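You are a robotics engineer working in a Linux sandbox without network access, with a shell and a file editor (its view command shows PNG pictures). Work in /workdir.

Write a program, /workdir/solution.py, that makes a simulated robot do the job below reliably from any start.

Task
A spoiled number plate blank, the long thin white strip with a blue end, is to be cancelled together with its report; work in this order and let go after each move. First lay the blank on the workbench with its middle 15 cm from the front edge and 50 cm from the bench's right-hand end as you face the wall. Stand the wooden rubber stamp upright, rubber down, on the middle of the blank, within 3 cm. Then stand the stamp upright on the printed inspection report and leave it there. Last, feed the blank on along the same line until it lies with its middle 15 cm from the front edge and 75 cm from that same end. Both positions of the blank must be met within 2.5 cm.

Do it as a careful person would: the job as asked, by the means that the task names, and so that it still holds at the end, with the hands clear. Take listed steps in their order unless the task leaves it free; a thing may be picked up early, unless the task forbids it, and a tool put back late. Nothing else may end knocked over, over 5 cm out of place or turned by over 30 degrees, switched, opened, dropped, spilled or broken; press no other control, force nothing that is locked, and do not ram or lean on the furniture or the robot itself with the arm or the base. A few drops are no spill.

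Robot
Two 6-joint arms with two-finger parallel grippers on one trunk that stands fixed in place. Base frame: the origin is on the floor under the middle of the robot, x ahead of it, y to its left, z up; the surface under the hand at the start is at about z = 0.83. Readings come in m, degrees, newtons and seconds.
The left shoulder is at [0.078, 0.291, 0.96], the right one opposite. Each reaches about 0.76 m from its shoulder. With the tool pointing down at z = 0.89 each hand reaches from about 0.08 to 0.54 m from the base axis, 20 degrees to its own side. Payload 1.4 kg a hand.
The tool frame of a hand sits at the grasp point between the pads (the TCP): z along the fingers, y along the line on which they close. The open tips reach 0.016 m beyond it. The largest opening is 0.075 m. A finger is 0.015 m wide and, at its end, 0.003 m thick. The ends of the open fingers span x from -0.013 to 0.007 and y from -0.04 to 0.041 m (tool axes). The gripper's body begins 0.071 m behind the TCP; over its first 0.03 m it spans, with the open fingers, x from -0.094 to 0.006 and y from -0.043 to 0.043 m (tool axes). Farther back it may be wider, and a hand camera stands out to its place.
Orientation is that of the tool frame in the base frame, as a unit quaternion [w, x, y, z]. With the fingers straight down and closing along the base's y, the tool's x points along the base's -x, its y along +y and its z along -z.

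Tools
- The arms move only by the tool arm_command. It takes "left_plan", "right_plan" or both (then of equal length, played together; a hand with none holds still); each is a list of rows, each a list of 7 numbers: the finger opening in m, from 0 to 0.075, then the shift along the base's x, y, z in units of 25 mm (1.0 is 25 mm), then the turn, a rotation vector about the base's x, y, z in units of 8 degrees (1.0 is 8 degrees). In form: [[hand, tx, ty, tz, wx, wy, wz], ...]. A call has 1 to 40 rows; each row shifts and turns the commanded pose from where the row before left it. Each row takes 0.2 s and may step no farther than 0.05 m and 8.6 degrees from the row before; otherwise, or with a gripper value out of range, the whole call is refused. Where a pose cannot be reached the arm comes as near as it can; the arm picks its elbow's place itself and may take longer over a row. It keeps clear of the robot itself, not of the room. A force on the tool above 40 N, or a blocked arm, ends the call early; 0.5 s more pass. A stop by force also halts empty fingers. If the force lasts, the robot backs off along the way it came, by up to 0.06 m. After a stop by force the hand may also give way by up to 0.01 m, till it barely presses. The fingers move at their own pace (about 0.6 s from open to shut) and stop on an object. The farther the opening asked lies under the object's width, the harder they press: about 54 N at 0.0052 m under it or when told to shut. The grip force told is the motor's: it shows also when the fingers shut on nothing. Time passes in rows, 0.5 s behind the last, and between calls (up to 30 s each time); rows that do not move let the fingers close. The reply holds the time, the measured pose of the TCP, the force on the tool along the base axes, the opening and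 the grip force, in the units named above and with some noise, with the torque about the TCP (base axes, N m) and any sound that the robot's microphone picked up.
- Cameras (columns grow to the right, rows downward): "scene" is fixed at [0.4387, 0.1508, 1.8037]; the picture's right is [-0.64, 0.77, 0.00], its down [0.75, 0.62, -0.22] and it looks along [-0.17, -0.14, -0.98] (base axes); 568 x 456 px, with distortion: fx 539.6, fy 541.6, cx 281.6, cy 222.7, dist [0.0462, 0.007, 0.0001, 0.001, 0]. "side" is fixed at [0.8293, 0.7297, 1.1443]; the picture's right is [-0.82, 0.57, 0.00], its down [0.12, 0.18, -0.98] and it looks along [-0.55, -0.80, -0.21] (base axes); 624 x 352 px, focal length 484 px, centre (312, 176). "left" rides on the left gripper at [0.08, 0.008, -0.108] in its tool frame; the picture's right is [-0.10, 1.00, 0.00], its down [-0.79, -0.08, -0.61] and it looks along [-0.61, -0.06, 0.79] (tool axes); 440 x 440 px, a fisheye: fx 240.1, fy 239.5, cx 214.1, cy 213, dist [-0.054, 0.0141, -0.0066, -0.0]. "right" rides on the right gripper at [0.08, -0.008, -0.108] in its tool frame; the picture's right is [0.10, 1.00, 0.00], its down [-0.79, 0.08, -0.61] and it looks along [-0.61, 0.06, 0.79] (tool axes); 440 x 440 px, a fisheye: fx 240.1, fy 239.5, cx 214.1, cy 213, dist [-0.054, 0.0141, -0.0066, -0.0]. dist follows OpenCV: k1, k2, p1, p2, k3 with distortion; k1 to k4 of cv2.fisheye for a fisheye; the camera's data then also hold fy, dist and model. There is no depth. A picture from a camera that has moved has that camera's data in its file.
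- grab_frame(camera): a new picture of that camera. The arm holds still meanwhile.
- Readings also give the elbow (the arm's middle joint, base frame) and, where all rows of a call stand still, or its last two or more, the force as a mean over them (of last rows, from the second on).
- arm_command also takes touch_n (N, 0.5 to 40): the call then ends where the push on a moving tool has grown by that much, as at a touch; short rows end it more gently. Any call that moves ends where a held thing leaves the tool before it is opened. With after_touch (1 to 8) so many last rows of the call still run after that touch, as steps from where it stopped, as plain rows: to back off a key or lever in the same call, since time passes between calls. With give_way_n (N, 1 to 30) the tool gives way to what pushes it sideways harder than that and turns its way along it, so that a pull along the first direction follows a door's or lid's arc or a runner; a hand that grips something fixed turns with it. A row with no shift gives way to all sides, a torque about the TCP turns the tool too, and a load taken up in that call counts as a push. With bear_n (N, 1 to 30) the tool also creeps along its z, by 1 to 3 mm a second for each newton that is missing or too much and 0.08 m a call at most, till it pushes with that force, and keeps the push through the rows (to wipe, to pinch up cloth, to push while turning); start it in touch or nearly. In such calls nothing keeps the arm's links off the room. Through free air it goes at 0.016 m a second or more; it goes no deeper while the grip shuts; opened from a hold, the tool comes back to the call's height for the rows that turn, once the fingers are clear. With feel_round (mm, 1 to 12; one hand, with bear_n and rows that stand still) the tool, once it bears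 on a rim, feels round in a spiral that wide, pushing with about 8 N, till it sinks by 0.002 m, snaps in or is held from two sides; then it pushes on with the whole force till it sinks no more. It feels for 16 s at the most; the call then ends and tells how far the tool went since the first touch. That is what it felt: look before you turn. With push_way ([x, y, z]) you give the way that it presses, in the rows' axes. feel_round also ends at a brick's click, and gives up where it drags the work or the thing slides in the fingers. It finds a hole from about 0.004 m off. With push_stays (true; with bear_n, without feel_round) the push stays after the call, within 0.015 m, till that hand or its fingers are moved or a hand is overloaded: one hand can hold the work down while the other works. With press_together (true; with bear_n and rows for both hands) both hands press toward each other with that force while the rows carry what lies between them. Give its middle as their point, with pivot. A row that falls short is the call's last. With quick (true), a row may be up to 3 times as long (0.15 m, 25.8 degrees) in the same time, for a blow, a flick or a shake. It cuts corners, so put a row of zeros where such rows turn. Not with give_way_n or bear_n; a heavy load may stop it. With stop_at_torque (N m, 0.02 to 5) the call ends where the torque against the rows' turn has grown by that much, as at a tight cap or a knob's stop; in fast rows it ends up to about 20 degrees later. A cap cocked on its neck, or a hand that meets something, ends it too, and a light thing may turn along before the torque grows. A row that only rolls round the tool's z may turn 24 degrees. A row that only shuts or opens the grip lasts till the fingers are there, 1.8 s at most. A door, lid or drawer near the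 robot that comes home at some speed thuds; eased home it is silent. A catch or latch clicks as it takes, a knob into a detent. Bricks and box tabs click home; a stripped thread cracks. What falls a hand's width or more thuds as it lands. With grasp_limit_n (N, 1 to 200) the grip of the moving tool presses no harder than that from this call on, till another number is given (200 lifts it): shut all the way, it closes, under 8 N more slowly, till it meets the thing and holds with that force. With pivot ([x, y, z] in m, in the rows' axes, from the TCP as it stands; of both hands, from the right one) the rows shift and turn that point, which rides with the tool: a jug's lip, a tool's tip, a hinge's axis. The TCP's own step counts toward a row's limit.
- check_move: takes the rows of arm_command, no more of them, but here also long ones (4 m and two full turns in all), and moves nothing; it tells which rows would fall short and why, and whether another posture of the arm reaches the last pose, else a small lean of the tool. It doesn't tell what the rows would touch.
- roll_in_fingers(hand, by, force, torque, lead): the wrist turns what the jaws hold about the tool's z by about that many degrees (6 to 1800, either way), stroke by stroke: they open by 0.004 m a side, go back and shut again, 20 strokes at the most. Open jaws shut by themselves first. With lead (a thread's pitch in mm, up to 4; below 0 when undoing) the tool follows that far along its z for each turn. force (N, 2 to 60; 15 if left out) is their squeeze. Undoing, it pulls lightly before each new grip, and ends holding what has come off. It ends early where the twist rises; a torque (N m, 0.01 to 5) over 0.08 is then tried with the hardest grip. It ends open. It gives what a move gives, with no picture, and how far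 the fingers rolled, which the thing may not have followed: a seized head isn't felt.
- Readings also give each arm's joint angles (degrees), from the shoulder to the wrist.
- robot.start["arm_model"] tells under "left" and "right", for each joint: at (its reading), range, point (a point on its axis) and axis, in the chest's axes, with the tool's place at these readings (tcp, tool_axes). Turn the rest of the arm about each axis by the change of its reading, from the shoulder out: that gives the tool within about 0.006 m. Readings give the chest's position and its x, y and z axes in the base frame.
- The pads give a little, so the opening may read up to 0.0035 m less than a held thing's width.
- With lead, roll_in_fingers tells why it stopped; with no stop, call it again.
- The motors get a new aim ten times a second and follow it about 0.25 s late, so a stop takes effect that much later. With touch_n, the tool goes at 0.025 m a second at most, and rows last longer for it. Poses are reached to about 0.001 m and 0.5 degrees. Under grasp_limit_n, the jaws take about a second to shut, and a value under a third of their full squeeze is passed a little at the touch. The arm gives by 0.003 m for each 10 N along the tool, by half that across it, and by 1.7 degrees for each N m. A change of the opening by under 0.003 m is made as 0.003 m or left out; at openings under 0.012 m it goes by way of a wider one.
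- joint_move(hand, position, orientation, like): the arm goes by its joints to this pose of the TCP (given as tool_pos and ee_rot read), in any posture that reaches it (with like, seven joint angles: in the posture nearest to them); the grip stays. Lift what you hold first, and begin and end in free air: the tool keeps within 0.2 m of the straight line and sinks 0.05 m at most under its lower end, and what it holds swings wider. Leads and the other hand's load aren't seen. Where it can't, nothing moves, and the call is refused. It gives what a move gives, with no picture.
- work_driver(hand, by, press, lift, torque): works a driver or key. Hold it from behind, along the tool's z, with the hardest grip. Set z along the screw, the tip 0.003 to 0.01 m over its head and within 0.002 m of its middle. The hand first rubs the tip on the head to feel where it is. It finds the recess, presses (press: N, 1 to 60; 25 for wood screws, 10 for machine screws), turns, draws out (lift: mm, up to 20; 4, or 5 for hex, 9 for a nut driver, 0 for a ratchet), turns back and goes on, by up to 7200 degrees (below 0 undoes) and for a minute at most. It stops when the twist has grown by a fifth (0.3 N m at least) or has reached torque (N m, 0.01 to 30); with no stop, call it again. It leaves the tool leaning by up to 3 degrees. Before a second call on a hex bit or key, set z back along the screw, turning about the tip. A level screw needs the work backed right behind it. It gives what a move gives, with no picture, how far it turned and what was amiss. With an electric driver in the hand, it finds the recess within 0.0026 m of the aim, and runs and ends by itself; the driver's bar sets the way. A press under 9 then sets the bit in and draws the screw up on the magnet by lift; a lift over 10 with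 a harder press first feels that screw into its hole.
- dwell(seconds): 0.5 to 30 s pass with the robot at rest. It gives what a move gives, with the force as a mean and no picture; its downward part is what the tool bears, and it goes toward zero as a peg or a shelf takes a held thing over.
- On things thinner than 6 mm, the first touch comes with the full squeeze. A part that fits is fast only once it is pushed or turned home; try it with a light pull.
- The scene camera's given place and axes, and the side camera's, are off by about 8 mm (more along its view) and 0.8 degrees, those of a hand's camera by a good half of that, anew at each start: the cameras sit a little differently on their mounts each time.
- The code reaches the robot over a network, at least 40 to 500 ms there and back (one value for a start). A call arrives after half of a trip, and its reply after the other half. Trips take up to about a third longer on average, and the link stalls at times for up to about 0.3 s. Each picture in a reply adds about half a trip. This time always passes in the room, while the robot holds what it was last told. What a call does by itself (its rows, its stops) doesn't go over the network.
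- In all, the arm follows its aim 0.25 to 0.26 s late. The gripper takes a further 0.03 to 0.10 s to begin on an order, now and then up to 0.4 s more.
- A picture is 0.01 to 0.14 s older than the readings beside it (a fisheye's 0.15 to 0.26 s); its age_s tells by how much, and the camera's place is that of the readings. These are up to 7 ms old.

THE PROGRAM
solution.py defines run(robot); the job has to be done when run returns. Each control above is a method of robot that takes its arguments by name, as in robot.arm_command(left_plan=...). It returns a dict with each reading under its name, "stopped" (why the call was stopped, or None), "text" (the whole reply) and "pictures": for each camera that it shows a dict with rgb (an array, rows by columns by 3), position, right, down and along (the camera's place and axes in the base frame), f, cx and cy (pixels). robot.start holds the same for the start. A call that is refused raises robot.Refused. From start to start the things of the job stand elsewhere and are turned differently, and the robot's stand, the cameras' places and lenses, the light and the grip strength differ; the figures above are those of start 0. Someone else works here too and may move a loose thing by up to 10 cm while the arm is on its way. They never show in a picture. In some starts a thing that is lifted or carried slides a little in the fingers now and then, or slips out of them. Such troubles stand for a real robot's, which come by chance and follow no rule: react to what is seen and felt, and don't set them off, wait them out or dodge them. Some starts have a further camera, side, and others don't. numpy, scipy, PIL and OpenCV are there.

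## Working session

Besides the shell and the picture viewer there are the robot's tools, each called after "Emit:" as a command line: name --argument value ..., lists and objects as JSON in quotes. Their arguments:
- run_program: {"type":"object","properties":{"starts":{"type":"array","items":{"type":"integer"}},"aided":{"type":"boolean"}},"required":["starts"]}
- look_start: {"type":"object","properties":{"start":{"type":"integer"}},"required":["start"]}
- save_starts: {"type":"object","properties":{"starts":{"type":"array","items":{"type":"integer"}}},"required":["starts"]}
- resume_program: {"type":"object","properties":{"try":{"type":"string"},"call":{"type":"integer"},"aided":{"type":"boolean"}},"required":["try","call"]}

Start 0 reads:
clock: 0.0
left_tool_pos: [0.2938, 0.155, 0.9953]
left_ee_rot: [-0.003, 0.001, 1.0, -0.001]
left_wrist_force: [1.1, 0.0, -0.3]
left_wrist_torque: [0.0, -0.01, -0.01]
left_grip_width: 0.0749
left_finger_force: 0.1
left_joint angles: [27.5, 9.3, 0.0, 91.1, 79.8, 89.8, 27.4]
left_elbow: [0.1161, 0.271, 1.221]
right_tool_pos: [0.2928, -0.1584, 0.9952]
right_ee_rot: [-0.001, 0.0, 1.0, 0.004]
right_wrist_force: [0.5, -0.8, 0.5]
right_wrist_torque: [0.01, -0.02, -0.01]
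right_grip_width: 0.0749
right_finger_force: 0.1
right_joint angles: [26.9, 8.4, 0.0, 92.1, 79.3, 89.6, 26.9]
right_elbow: [0.1119, -0.2741, 1.221]
chest position: [-0.0002, 0.0001, 0.9598]
chest axes: [[1.0, -0.0002, 0.0], [0.0002, 1.0, 0.0], [0.0, 0.0, 1.0]]
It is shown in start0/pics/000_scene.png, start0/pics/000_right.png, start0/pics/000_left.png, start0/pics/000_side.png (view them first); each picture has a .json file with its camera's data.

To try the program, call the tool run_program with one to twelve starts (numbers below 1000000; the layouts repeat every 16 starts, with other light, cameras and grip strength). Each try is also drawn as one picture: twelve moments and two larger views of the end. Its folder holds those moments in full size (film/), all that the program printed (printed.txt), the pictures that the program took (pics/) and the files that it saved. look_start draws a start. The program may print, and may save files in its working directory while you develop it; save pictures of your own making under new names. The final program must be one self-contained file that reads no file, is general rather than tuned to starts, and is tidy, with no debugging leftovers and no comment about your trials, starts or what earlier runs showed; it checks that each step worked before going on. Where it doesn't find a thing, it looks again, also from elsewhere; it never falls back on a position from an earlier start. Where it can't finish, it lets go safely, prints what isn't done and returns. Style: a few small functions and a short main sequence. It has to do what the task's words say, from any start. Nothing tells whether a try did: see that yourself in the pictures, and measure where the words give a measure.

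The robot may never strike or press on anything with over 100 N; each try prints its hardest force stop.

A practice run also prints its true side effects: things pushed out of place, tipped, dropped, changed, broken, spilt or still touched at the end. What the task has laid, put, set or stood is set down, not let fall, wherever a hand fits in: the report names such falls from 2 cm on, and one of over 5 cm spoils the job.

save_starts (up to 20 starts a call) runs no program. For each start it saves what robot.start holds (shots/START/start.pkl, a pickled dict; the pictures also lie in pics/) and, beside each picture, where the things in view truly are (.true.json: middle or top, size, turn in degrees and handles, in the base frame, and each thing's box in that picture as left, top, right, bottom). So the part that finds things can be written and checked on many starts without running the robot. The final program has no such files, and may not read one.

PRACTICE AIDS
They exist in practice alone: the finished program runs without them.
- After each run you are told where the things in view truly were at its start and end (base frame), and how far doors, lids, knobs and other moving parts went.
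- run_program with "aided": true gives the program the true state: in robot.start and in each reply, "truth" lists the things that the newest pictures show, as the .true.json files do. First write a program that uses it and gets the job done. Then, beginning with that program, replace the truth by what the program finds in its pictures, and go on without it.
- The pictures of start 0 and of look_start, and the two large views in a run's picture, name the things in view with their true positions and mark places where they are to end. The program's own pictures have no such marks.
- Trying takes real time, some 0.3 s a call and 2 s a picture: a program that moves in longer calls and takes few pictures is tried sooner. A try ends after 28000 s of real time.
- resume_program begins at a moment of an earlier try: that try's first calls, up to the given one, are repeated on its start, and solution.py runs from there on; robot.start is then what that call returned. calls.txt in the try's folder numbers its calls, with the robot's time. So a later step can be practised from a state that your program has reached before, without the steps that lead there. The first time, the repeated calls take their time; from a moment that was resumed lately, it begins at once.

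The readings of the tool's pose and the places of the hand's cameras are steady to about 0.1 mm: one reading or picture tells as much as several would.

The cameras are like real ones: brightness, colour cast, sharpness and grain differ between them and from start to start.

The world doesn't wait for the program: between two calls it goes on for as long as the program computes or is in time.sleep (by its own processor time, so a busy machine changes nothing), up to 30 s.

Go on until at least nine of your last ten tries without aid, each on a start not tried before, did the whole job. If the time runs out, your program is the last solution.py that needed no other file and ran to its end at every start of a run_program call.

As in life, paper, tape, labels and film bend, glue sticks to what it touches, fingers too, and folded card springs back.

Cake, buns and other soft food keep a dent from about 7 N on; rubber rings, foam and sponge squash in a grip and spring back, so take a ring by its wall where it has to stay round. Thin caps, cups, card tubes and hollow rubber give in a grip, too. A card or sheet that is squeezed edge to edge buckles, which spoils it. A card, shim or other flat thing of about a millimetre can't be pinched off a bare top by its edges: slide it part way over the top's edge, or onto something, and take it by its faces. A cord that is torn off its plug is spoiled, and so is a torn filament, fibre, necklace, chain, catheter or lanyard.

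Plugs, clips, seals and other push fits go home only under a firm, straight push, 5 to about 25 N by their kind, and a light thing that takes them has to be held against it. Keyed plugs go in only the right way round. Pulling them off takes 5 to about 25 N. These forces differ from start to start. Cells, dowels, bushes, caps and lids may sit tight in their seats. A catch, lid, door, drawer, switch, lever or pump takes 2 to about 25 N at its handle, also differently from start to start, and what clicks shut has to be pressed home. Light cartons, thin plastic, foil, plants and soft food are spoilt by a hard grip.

```bash
cd /workdir; ls -laR . | head -50; cat start0/pics/*.json; nproc; python3 -V; python3 -c "import cv2, numpy, scipy; print(cv2.__version__, numpy.__version__, scipy.__version__)"
```

```text
.:
total 16
drwxr-xr-x  4 agent agent 4096 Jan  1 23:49 .
drwxr-xr-x 22 root  root  4096 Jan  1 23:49 ..
drwxr-xr-x  2 agent agent 4096 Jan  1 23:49 pics
drwxr-xr-x  3 agent agent 4096 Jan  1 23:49 start0

./pics:
total 8
drwxr-xr-x 2 agent agent 4096 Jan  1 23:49 .
drwxr-xr-x 4 agent agent 4096 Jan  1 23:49 ..

./start0:
total 12
drwxr-xr-x 3 agent agent 4096 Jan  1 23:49 .
drwxr-xr-x 4 agent agent 4096 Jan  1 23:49 ..
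drwxr-xr-x 2 agent agent 4096 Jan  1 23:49 pics

./start0/pics:
total 1288
drwxr-xr-x 2 agent agent   4096 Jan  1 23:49 .
drwxr-xr-x 3 agent agent   4096 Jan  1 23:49 ..
-rw-r--r-- 1 agent agent    273 Jan  1  1970 000_left.json
-rw-r--r-- 1 agent agent 289114 Jan  1  1970 000_left.png
-rw-r--r-- 1 agent agent    272 Jan  1  1970 000_right.json
-rw-r--r-- 1 agent agent 294375 Jan  1  1970 000_right.png
-rw-r--r-- 1 agent agent    273 Jan  1  1970 000_scene.json
-rw-r--r-- 1 agent agent 390456 Jan  1  1970 000_scene.png
-rw-r--r-- 1 agent agent    196 Jan  1  1970 000_side.json
-rw-r--r-- 1 agent agent 312190 Jan  1  1970 000_side.png
{"position": [0.214, 0.1631, 1.1036], "right": [0.1015, 0.9948, -0.0015], "down": [0.7902, -0.0798, 0.6076], "along": [0.6044, -0.0628, -0.7943], "f": 240.1, "cx": 214.1, "cy": 213.0, "fy": 239.5, "dist": [-0.054, 0.0141, -0.0066, -0.0], "model": "fisheye", "age_s": 0.205}{"position": [0.214, -0.1669, 1.1035], "right": [-0.0951, 0.9954, 0.0082], "down": [0.7875, 0.0702, 0.6122], "along": [0.6088, 0.0647, -0.7907], "f": 240.1, "cx": 214.1, "cy": 213.0, "fy": 239.5, "dist": [-0.054, 0.0141, -0.0066, -0.0], "model": "fisheye", "age_s": 0.233}{"position": [0.4387, 0.1508, 1.8037], "right": [-0.6351, 0.7724, 0.0], "down": [0.7541, 0.6201, -0.2164], "along": [-0.1671, -0.1374, -0.9763], "f": 539.6, "cx": 281.6, "cy": 222.7, "fy": 541.6, "dist": [0.0462, 0.007, 0.0001, 0.001, 0], "model": "radial", "age_s": 0.044}{"position": [0.8293, 0.7297, 1.1443], "right": [-0.823, 0.5681, 0.0], "down": [0.1221, 0.1769, -0.9766], "along": [-0.5548, -0.8037, -0.215], "f": 483.6, "cx": 312.0, "cy": 176.0, "age_s": 0.049}2
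Python 3.13.15
4.12.0 2.3.5 1.16.1
```

View /workdir/start0/pics/000_scene.png

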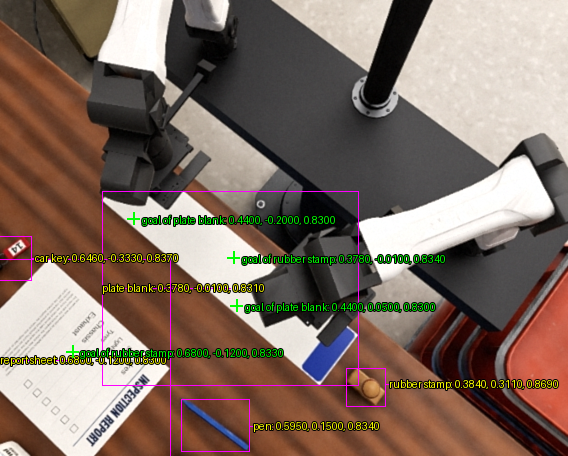

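View /workdir/start0/pics/000_right.png

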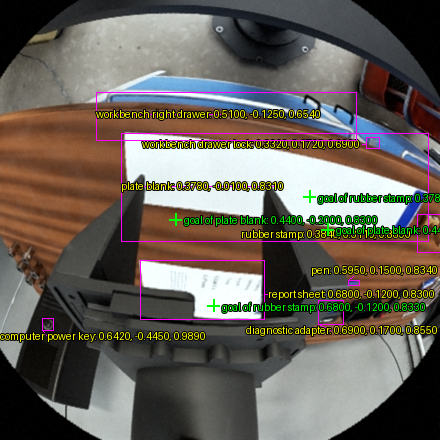

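View /workdir/start0/pics/000_left.png

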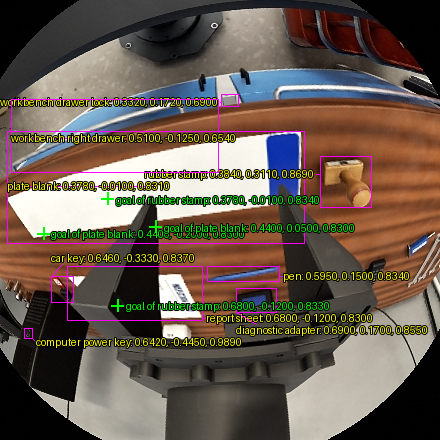

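View /workdir/start0/pics/000_side.png

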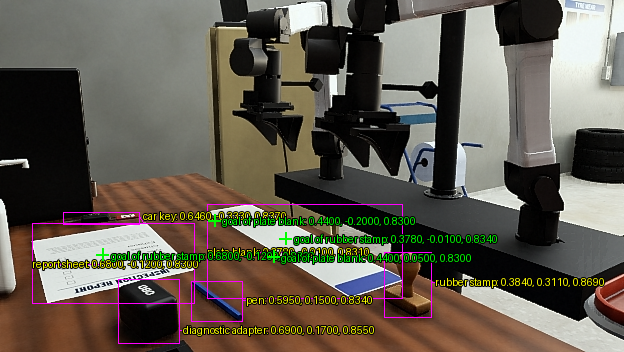

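Emit:
save_starts --starts '[0,1,2,3,4,5,6,7,8,9,10,11,12,13,14,15]'

```text
shots/0: start.pkl, pics/000_scene.true.json, pics/000_right.true.json, pics/000_left.true.json, pics/000_side.true.json
shots/1: start.pkl, pics/000_scene.true.json, pics/000_right.true.json, pics/000_left.true.json, pics/000_side.true.json
shots/2: start.pkl, pics/000_scene.true.json, pics/000_right.true.json, pics/000_left.true.json, pics/000_side.true.json
shots/3: start.pkl, pics/000_scene.true.json, pics/000_right.true.json, pics/000_left.true.json, pics/000_side.true.json
shots/4: start.pkl, pics/000_scene.true.json, pics/000_right.true.json, pics/000_left.true.json, pics/000_side.true.json
shots/5: start.pkl, pics/000_scene.true.json, pics/000_right.true.json, pics/000_left.true.json, pics/000_side.true.json
shots/6: start.pkl, pics/000_scene.true.json, pics/000_right.true.json, pics/000_left.true.json, pics/000_side.true.json
shots/7: start.pkl, pics/000_scene.true.json, pics/000_right.true.json, pics/000_left.true.json, pics/000_side.true.json
shots/8: start.pkl, pics/000_scene.true.json, pics/000_right.true.json, pics/000_left.true.json, pics/000_side.true.json
shots/9: start.pkl, pics/000_scene.true.json, pics/000_right.true.json, pics/000_left.true.json, pics/000_side.true.json
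shots/10: start.pkl, pics/000_scene.true.json, pics/000_right.true.json, pics/000_left.true.json, pics/000_side.true.json
shots/11: start.pkl, pics/000_scene.true.json, pics/000_right.true.json, pics/000_left.true.json, pics/000_side.true.json
shots/12: start.pkl, pics/000_scene.true.json, pics/000_right.true.json, pics/000_left.true.json, pics/000_side.true.json
shots/13: start.pkl, pics/000_scene.true.json, pics/000_right.true.json, pics/000_left.true.json, pics/000_side.true.json
shots/14: start.pkl, pics/000_scene.true.json, pics/000_right.true.json, pics/000_left.true.json, pics/000_side.true.json
shots/15: start.pkl, pics/000_scene.true.json, pics/000_right.true.json, pics/000_left.true.json, pics/000_side.true.json
```

```bash
cd /workdir; ls -R shots/0; cat shots/0/pics/000_scene.true.json; echo; cat shots/0/pics/000_right.true.json; python3 -c "
import pickle
d=pickle.load(open('shots/0/start.pkl','rb'))
for k,v in d.items():
    if k=='pictures':
        for c,p in v.items(): print(c,{a:(b if a!='rgb' else b.shape) for a,b in p.items()})
    else: print(k,repr(v))
"
```

```text
shots/0:
pics
start.pkl

shots/0/pics:
000_left.json
000_left.png
000_left.true.json
000_right.json
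000_right.png
000_right.true.json
000_scene.json
000_scene.png
000_scene.true.json
000_side.json
000_side.png
000_side.true.json
{"time_s": 0.0, "things": [{"name": "plate blank", "centre": [0.378, -0.01, 0.831], "size": [0.52, 0.11, 0.001], "yaw": -90.0, "tilt": 0, "foot_top_z": [0.83, 0.831], "box": [102, 191, 358, 385]}, {"name": "workbench top", "top": [0.655, 0.1, 0.83], "size": [1.54, 0.68], "yaw": -90.0}, {"name": "rubber stamp", "centre": [0.384, 0.311, 0.869], "size": [0.062, 0.032, 0.078], "yaw": -90.0, "tilt": 0, "foot_top_z": [0.83, 0.908], "handles": [[0.384, 0.311, 0.891]], "box": [346, 368, 385, 406]}, {"name": "report sheet", "centre": [0.68, -0.12, 0.83], "corners": [[0.782, -0.27, 0.831], [0.788, 0.026, 0.831], [0.578, 0.03, 0.83], [0.572, -0.267, 0.83]], "top_z": 0.831, "own_corners": [[0.572, -0.267, 0.83], [0.782, -0.27, 0.831], [0.788, 0.026, 0.831], [0.578, 0.03, 0.83]], "lies_open": 1.0, "box": [-15, 259, 170, 460]}, {"name": "workbench drawer lock", "centre": [0.332, 0.172, 0.69], "handles": [[0.309, 0.172, 0.69]], "moves": "turns", "axis": [-1.0, 0.0, 0.0], "pivot": [0.34, 0.172, 0.69], "now": 90.0, "shut_open": [0.0, 90.0]}, {"name": "pen", "centre": [0.595, 0.15, 0.834], "size": [0.138, 0.009, 0.009], "yaw": -85.0, "tilt": 0, "foot_top_z": [0.83, 0.839], "box": [181, 399, 249, 451]}, {"name": "workbench right drawer", "centre": [0.51, -0.125, 0.654], "handles": [[0.293, -0.125, 0.718]], "moves": "slides", "axis": [-1.0, 0.0, 0.0], "now": 0.0, "shut_open": [0.0, 0.44]}, {"name": "diagnostic adapter", "centre": [0.69, 0.17, 0.855], "size": [0.08, 0.046, 0.05], "yaw": -82.0, "tilt": 0, "foot_top_z": [0.83, 0.88]}, {"name": "car key", "centre": [0.646, -0.333, 0.837], "size": [0.148, 0.032, 0.015], "yaw": -10.0, "tilt": 0, "foot_top_z": [0.83, 0.845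], "box": [-12, 236, 31, 280]}, {"name": "computer power key", "centre": [0.642, -0.445, 0.989], "handles": [[0.638, -0.445, 0.989]], "moves": "slides", "axis": [1.0, 0.0, 0.0], "now": -0.0, "shut_open": [0.0, 0.004]}]}
{"time_s": 0.0, "things": [{"name": "plate blank", "centre": [0.378, -0.01, 0.831], "size": [0.52, 0.11, 0.001], "yaw": -90.0, "tilt": 0, "foot_top_z": [0.83, 0.831], "box": [121, 133, 428, 241]}, {"name": "workbench top", "top": [0.655, 0.1, 0.83], "size": [1.54, 0.68], "yaw": -90.0}, {"name": "rubber stamp", "centre": [0.384, 0.311, 0.869], "size": [0.062, 0.032, 0.078], "yaw": -90.0, "tilt": 0, "foot_top_z": [0.83, 0.908], "handles": [[0.384, 0.311, 0.891]], "box": [417, 214, 447, 252]}, {"name": "report sheet", "centre": [0.68, -0.12, 0.83], "corners": [[0.782, -0.27, 0.831], [0.788, 0.026, 0.831], [0.578, 0.03, 0.83], [0.572, -0.267, 0.83]], "top_z": 0.831, "own_corners": [[0.572, -0.267, 0.83], [0.782, -0.27, 0.831], [0.788, 0.026, 0.831], [0.578, 0.03, 0.83]], "lies_open": 1.0, "box": [140, 260, 264, 319]}, {"name": "workbench drawer lock", "centre": [0.332, 0.172, 0.69], "handles": [[0.309, 0.172, 0.69]], "moves": "turns", "axis": [-1.0, 0.0, 0.0], "pivot": [0.34, 0.172, 0.69], "now": 90.0, "shut_open": [0.0, 90.0], "box": [366, 137, 379, 148]}, {"name": "pen", "centre": [0.595, 0.15, 0.834], "size": [0.138, 0.009, 0.009], "yaw": -85.0, "tilt": 0, "foot_top_z": [0.83, 0.839], "box": [348, 280, 359, 285]}, {"name": "workbench right drawer", "centre": [0.51, -0.125, 0.654], "handles": [[0.293, -0.125, 0.718]], "moves": "slides", "axis": [-1.0, 0.0, 0.0], "now": 0.0, "shut_open": [0.0, 0.44], "box": [96, 92, 356, 140]}, {"name": "diagnostic adapter", "centre": [0.69, 0.17, 0.855], "size": [0.08, 0.046, 0.05], "yaw": -82.0, "tilt": 0, "foot_top_z": [0.83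, 0.88], "box": [318, 300, 343, 324]}, {"name": "car key", "centre": [0.646, -0.333, 0.837], "size": [0.148, 0.032, 0.015], "yaw": -10.0, "tilt": 0, "foot_top_z": [0.83, 0.845]}, {"name": "computer power key", "centre": [0.642, -0.445, 0.989], "handles": [[0.638, -0.445, 0.989]], "moves": "slides", "axis": [1.0, 0.0, 0.0], "now": -0.0, "shut_open": [0.0, 0.004], "box": [42, 318, 53, 330]}]}stopped None
text 'clock: 0.0\nleft_tool_pos: [0.2938, 0.155, 0.9953]\nleft_ee_rot: [-0.003, 0.001, 1.0, -0.001]\nleft_wrist_force: [1.1, 0.0, -0.3]\nleft_wrist_torque: [0.0, -0.01, -0.01]\nleft_grip_width: 0.0749\nleft_finger_force: 0.1\nleft_joint angles: [27.5, 9.3, 0.0, 91.1, 79.8, 89.8, 27.4]\nleft_elbow: [0.1161, 0.271, 1.221]\nright_tool_pos: [0.2928, -0.1584, 0.9952]\nright_ee_rot: [-0.001, 0.0, 1.0, 0.004]\nright_wrist_force: [0.5, -0.8, 0.5]\nright_wrist_torque: [0.01, -0.02, -0.01]\nright_grip_width: 0.0749\nright_finger_force: 0.1\nright_joint angles: [26.9, 8.4, 0.0, 92.1, 79.3, 89.6, 26.9]\nright_elbow: [0.1119, -0.2741, 1.221]\nchest position: [-0.0002, 0.0001, 0.9598]\nchest axes: [[1.0, -0.0002, 0.0], [0.0002, 1.0, 0.0], [0.0, 0.0, 1.0]]'
clock 0.0
left_tool_pos [0.2938, 0.155, 0.9953]
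left_ee_rot [-0.003, 0.001, 1.0, -0.001]
left_wrist_force [1.1, 0.0, -0.3]
left_wrist_torque [0.0, -0.01, -0.01]
left_grip_width 0.0749
left_finger_force 0.1
left_joint angles [27.5, 9.3, 0.0, 91.1, 79.8, 89.8, 27.4]
left_elbow [0.1161, 0.271, 1.221]
right_tool_pos [0.2928, -0.1584, 0.9952]
right_ee_rot [-0.001, 0.0, 1.0, 0.004]
right_wrist_force [0.5, -0.8, 0.5]
right_wrist_torque [0.01, -0.02, -0.01]
right_grip_width 0.0749
right_finger_force 0.1
right_joint angles [26.9, 8.4, 0.0, 92.1, 79.3, 89.6, 26.9]
right_elbow [0.1119, -0.2741, 1.221]
chest position [-0.0002, 0.0001, 0.9598]
chest axes [[1.0, -0.0002, 0.0], [0.0002, 1.0, 0.0], [0.0, 0.0, 1.0]]
scene {'position': array([0.4387, 0.1508, 1.8037]), 'right': array([-0.6351,  0.7724,  0.    ]), 'down': array([ 0.7541,  0.6201, -0.2164]), 'along': array([-0.1671, -0.1374, -0.9763]), 'f': 539.6, 'cx': 281.6, 'cy': 222.7, 'fy': 541.6, 'dist': array([0.0462, 0.007 , 0.0001, 0.001 , 0.    ]), 'model': 'radial', 'age_s': 0.044, 'rgb': (456, 568, 3)}
right {'position': array([ 0.214 , -0.1669,  1.1035]), 'right': array([-0.0951,  0.9954,  0.0082]), 'down': array([0.7875, 0.0702, 0.6122]), 'along': array([ 0.6088,  0.0647, -0.7907]), 'f': 240.1, 'cx': 214.1, 'cy': 213.0, 'fy': 239.5, 'dist': array([-0.054 ,  0.0141, -0.0066, -0.    ]), 'model': 'fisheye', 'age_s': 0.233, 'rgb': (440, 440, 3)}
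left {'position': array([0.214 , 0.1631, 1.1036]), 'right': array([ 0.1015,  0.9948, -0.0015]), 'down': array([ 0.7902, -0.0798,  0.6076]), 'along': array([ 0.6044, -0.0628, -0.7943]), 'f': 240.1, 'cx': 214.1, 'cy': 213.0, 'fy': 239.5, 'dist': array([-0.054 ,  0.0141, -0.0066, -0.    ]), 'model': 'fisheye', 'age_s': 0.205, 'rgb': (440, 440, 3)}
side {'position': array([0.8293, 0.7297, 1.1443]), 'right': array([-0.823 ,  0.5681,  0.    ]), 'down': array([ 0.1221,  0.1769, -0.9766]), 'along': array([-0.5548, -0.8037, -0.215 ]), 'f': 483.6, 'cx': 312.0, 'cy': 176.0, 'age_s': 0.049, 'rgb': (352, 624, 3)}
arm_model {'left': {'at': [27.46, 9.33, 0.0, 91.1, 79.85, 89.78, 27.36], 'range': [[-148.0, 173.0], [-88.0, 118.0], [0.0, 0.0], [2.0, 175.0], [-88.0, 88.0], [2.0, 178.0], [-118.0, 118.0]], 'point': [[0.06, 0.3, -0.0409], [0.0777, 0.2908, 0.0], [0.0777, 0.2908, 0.0], [0.1157, 0.271, 0.2605], [0.3392, 0.1549, 0.2751], [0.3739, 0.1369, 0.2009], [0.3386, 0.155, 0.1658]], 'axis': [[0.0, 0.0, -1.0], [0.4611, 0.8873, 0.0], [0.0, 0.0, 0.0], [0.4611, 0.8873, 0.0], [0.4611, 0.8873, 0.0], [0.8873, -0.4611, -0.005], [0.0062, 0.0011, 1.0]], 'slides': [False, False, False, False, False, False, False], 'tcp': [0.2938, 0.155, 0.0351], 'tool_axes': [[-1.0, 0.0018, 0.0062], [0.0018, 1.0, -0.0011], [-0.0062, -0.0011, -1.0]]}, 'right': {'at': [26.87, 8.41, 0.0, 92.11, 79.32, 89.56, 26.88], 'range': [[-148.0, 173.0], [-88.0, 118.0], [0.0, 0.0], [2.0, 175.0], [-88.0, 88.0], [2.0, 178.0], [-118.0, 118.0]], 'point': [[0.06, -0.3, -0.0409], [0.0778, -0.2909, 0.0], [0.0778, -0.2909, 0.0], [0.1123, -0.2735, 0.2612], [0.3369, -0.1597, 0.2754], [0.3723, -0.1418, 0.2015], [0.3371, -0.1593, 0.1661]], 'axis': [[0.0, 0.0, 1.0], [-0.4519, 0.892, 0.0], [0.0, 0.0, 0.0], [-0.4519, 0.892, 0.0], [-0.4519, 0.892,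 0.0], [-0.892, -0.4519, -0.0028], [-0.001, 0.0082, -1.0]], 'slides': [False, False, False, False, False, False, False], 'tcp': [0.2929, -0.1582, 0.0352], 'tool_axes': [[-1.0, 0.0002, 0.001], [0.0002, 1.0, 0.0082], [-0.001, 0.0082, -1.0]]}}
```

```bash
cd /workdir; cat > mont.py <<'E'
import pickle,sys,numpy as np,cv2
def mont(ims,cols,path,size=None):
    h=max(i.shape[0] for i in ims); w=max(i.shape[1] for i in ims)
    rows=(len(ims)+cols-1)//cols
    M=np.zeros((rows*h,cols*w,3),np.uint8)
    for k,i in enumerate(ims):
        M[k//cols*h:k//cols*h+i.shape[0],k%cols*w:k%cols*w+i.shape[1]]=i
    cv2.imwrite(path,M[:,:,::-1])
if __name__=='__main__':
  for cam in ['scene','left','right']:
    for part in (0,1):
        ims=[]
        for s in range(part*8,part*8+8):
            d=pickle.load(open(f'shots/{s}/start.pkl','rb'))
            im=d['pictures'][cam]['rgb'].copy(); cv2.putText(im,str(s),(5,25),0,0.9,(255,255,0),2); ims.append(im)
        mont(ims,3 if cam=='scene' else 4,f'/tmp/m_{cam}{part}.png')
E
python3 mont.py; python3 -c "
import json,glob,pickle
for s in range(16):
    T={}
    for f in glob.glob(f'shots/{s}/pics/*.true.json'):
        j=json.load(open(f))
        for t in (j if isinstance(j,list) else j.get('things',[])): T[t['name']]=t
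    d=pickle.load(open(f'shots/{s}/start.pkl','rb'))
    print(s,list(d['pictures']),d['left_tool_pos'],d['right_tool_pos'])
    for n,t in T.items():
        print('    ',n,{k:v for k,v in t.items() if k not in('name','box')})
    if s>1: break
"
```

```text
0 ['scene', 'right', 'left', 'side'] [0.2938, 0.155, 0.9953] [0.2928, -0.1584, 0.9952]
     plate blank {'centre': [0.378, -0.01, 0.831], 'size': [0.52, 0.11, 0.001], 'yaw': -90.0, 'tilt': 0, 'foot_top_z': [0.83, 0.831]}
     workbench top {'top': [0.655, 0.1, 0.83], 'size': [1.54, 0.68], 'yaw': -90.0}
     rubber stamp {'centre': [0.384, 0.311, 0.869], 'size': [0.062, 0.032, 0.078], 'yaw': -90.0, 'tilt': 0, 'foot_top_z': [0.83, 0.908], 'handles': [[0.384, 0.311, 0.891]]}
     report sheet {'centre': [0.68, -0.12, 0.83], 'corners': [[0.782, -0.27, 0.831], [0.788, 0.026, 0.831], [0.578, 0.03, 0.83], [0.572, -0.267, 0.83]], 'top_z': 0.831, 'own_corners': [[0.572, -0.267, 0.83], [0.782, -0.27, 0.831], [0.788, 0.026, 0.831], [0.578, 0.03, 0.83]], 'lies_open': 1.0}
     workbench drawer lock {'centre': [0.332, 0.172, 0.69], 'handles': [[0.309, 0.172, 0.69]], 'moves': 'turns', 'axis': [-1.0, 0.0, 0.0], 'pivot': [0.34, 0.172, 0.69], 'now': 90.0, 'shut_open': [0.0, 90.0]}
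     pen {'centre': [0.595, 0.15, 0.834], 'size': [0.138, 0.009, 0.009], 'yaw': -85.0, 'tilt': 0, 'foot_top_z': [0.83, 0.839]}
     workbench right drawer {'centre': [0.51, -0.125, 0.654], 'handles': [[0.293, -0.125, 0.718]], 'moves': 'slides', 'axis': [-1.0, 0.0, 0.0], 'now': 0.0, 'shut_open': [0.0, 0.44]}
     diagnostic adapter {'centre': [0.69, 0.17, 0.855], 'size': [0.08, 0.046, 0.05], 'yaw': -82.0, 'tilt': 0, 'foot_top_z': [0.83, 0.88]}
     car key {'centre': [0.646, -0.333, 0.837], 'size': [0.148, 0.032, 0.015], 'yaw': -10.0, 'tilt': 0, 'foot_top_z': [0.83, 0.845]}
     computer power key {'centre': [0.642, -0.445, 0.989], 'handles': [[0.638, -0.445, 0.989]], 'moves': 'slides', 'axis': [1.0, 0.0, 0.0], 'now': -0.0, 'shut_open': [0.0, 0.004]}
1 ['scene', 'right', 'left', 'side'] [0.289, 0.1664, 0.9956] [0.3103, -0.1191, 0.9955]
     plate blank {'centre': [0.528, -0.04, 0.831], 'size': [0.52, 0.11, 0.001], 'yaw': -90.0, 'tilt': 0, 'foot_top_z': [0.83, 0.831]}
     workbench top {'top': [0.705, 0.15, 0.83], 'size': [1.54, 0.68], 'yaw': -90.0}
     rubber stamp {'centre': [0.522, 0.398, 0.869], 'size': [0.062, 0.032, 0.078], 'yaw': -90.0, 'tilt': 0, 'foot_top_z': [0.83, 0.908], 'handles': [[0.522, 0.398, 0.891]]}
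     report sheet {'centre': [0.73, -0.07, 0.83], 'corners': [[0.832, -0.22, 0.831], [0.838, 0.076, 0.831], [0.628, 0.08, 0.83], [0.622, -0.217, 0.83]], 'top_z': 0.831, 'own_corners': [[0.622, -0.217, 0.83], [0.832, -0.22, 0.831], [0.838, 0.076, 0.831], [0.628, 0.08, 0.83]], 'lies_open': 1.0}
     workbench drawer lock {'centre': [0.382, 0.222, 0.69], 'handles': [[0.359, 0.222, 0.69]], 'moves': 'turns', 'axis': [-1.0, 0.0, 0.0], 'pivot': [0.39, 0.222, 0.69], 'now': 90.0, 'shut_open': [0.0, 90.0]}
     pen {'centre': [0.645, 0.2, 0.834], 'size': [0.138, 0.009, 0.009], 'yaw': -85.0, 'tilt': 0, 'foot_top_z': [0.83, 0.839]}
     workbench right drawer {'centre': [0.56, -0.075, 0.654], 'handles': [[0.343, -0.075, 0.718]], 'moves': 'slides', 'axis': [-1.0, 0.0, 0.0], 'now': 0.0, 'shut_open': [0.0, 0.44]}
2 ['scene', 'right', 'left', 'side'] [0.2575, 0.0877, 0.9956] [0.2529, -0.4697, 1.0177]
     plate blank {'centre': [0.391, -0.062, 0.831], 'size': [0.52, 0.11, 0.001], 'yaw': -90.0, 'tilt': 0, 'foot_top_z': [0.83, 0.831]}
     workbench top {'top': [0.605, 0.1, 0.83], 'size': [1.54, 0.68], 'yaw': -90.0}
     rubber stamp {'centre': [0.457, 0.275, 0.869], 'size': [0.062, 0.032, 0.078], 'yaw': -90.0, 'tilt': 0, 'foot_top_z': [0.83, 0.908], 'handles': [[0.457, 0.275, 0.891]]}
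     report sheet {'centre': [0.63, -0.12, 0.83], 'corners': [[0.732, -0.27, 0.831], [0.738, 0.026, 0.831], [0.528, 0.03, 0.83], [0.522, -0.267, 0.83]], 'top_z': 0.831, 'own_corners': [[0.522, -0.267, 0.83], [0.732, -0.27, 0.831], [0.738, 0.026, 0.831], [0.528, 0.03, 0.83]], 'lies_open': 1.0}
     workbench drawer lock {'centre': [0.282, 0.172, 0.69], 'handles': [[0.259, 0.172, 0.69]], 'moves': 'turns', 'axis': [-1.0, 0.0, 0.0], 'pivot': [0.29, 0.172, 0.69], 'now': 90.0, 'shut_open': [0.0, 90.0]}
     pen {'centre': [0.545, 0.15, 0.834], 'size': [0.138, 0.009, 0.009], 'yaw': -85.0, 'tilt': 0, 'foot_top_z': [0.83, 0.839]}
     computer power key {'centre': [0.592, -0.445, 0.989], 'handles': [[0.588, -0.445, 0.989]], 'moves': 'slides', 'axis': [1.0, 0.0, 0.0], 'now': -0.0, 'shut_open': [0.0, 0.004]}
     socket {'centre': [0.63, -0.63, 0.849], 'size': [0.031, 0.031, 0.038], 'yaw': -30.0, 'tilt': 0, 'foot_top_z': [0.83, 0.868]}
     diagnostic adapter {'centre': [0.64, 0.17, 0.855], 'size': [0.08, 0.046, 0.05], 'yaw': -82.0, 'tilt': 0, 'foot_top_z': [0.83, 0.88]}
     car key {'centre': [0.596, -0.333, 0.837], 'size': [0.148, 0.032, 0.015], 'yaw': -10.0, 'tilt': 0, 'foot_top_z': [0.83, 0.845]}
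     small computer {'centre': [0.7, -0.445, 0.99], 'size': [0.115, 0.2, 0.32], 'yaw': -90.0, 'tilt': 0, 'foot_top_z': [0.83, 1.15]}
```

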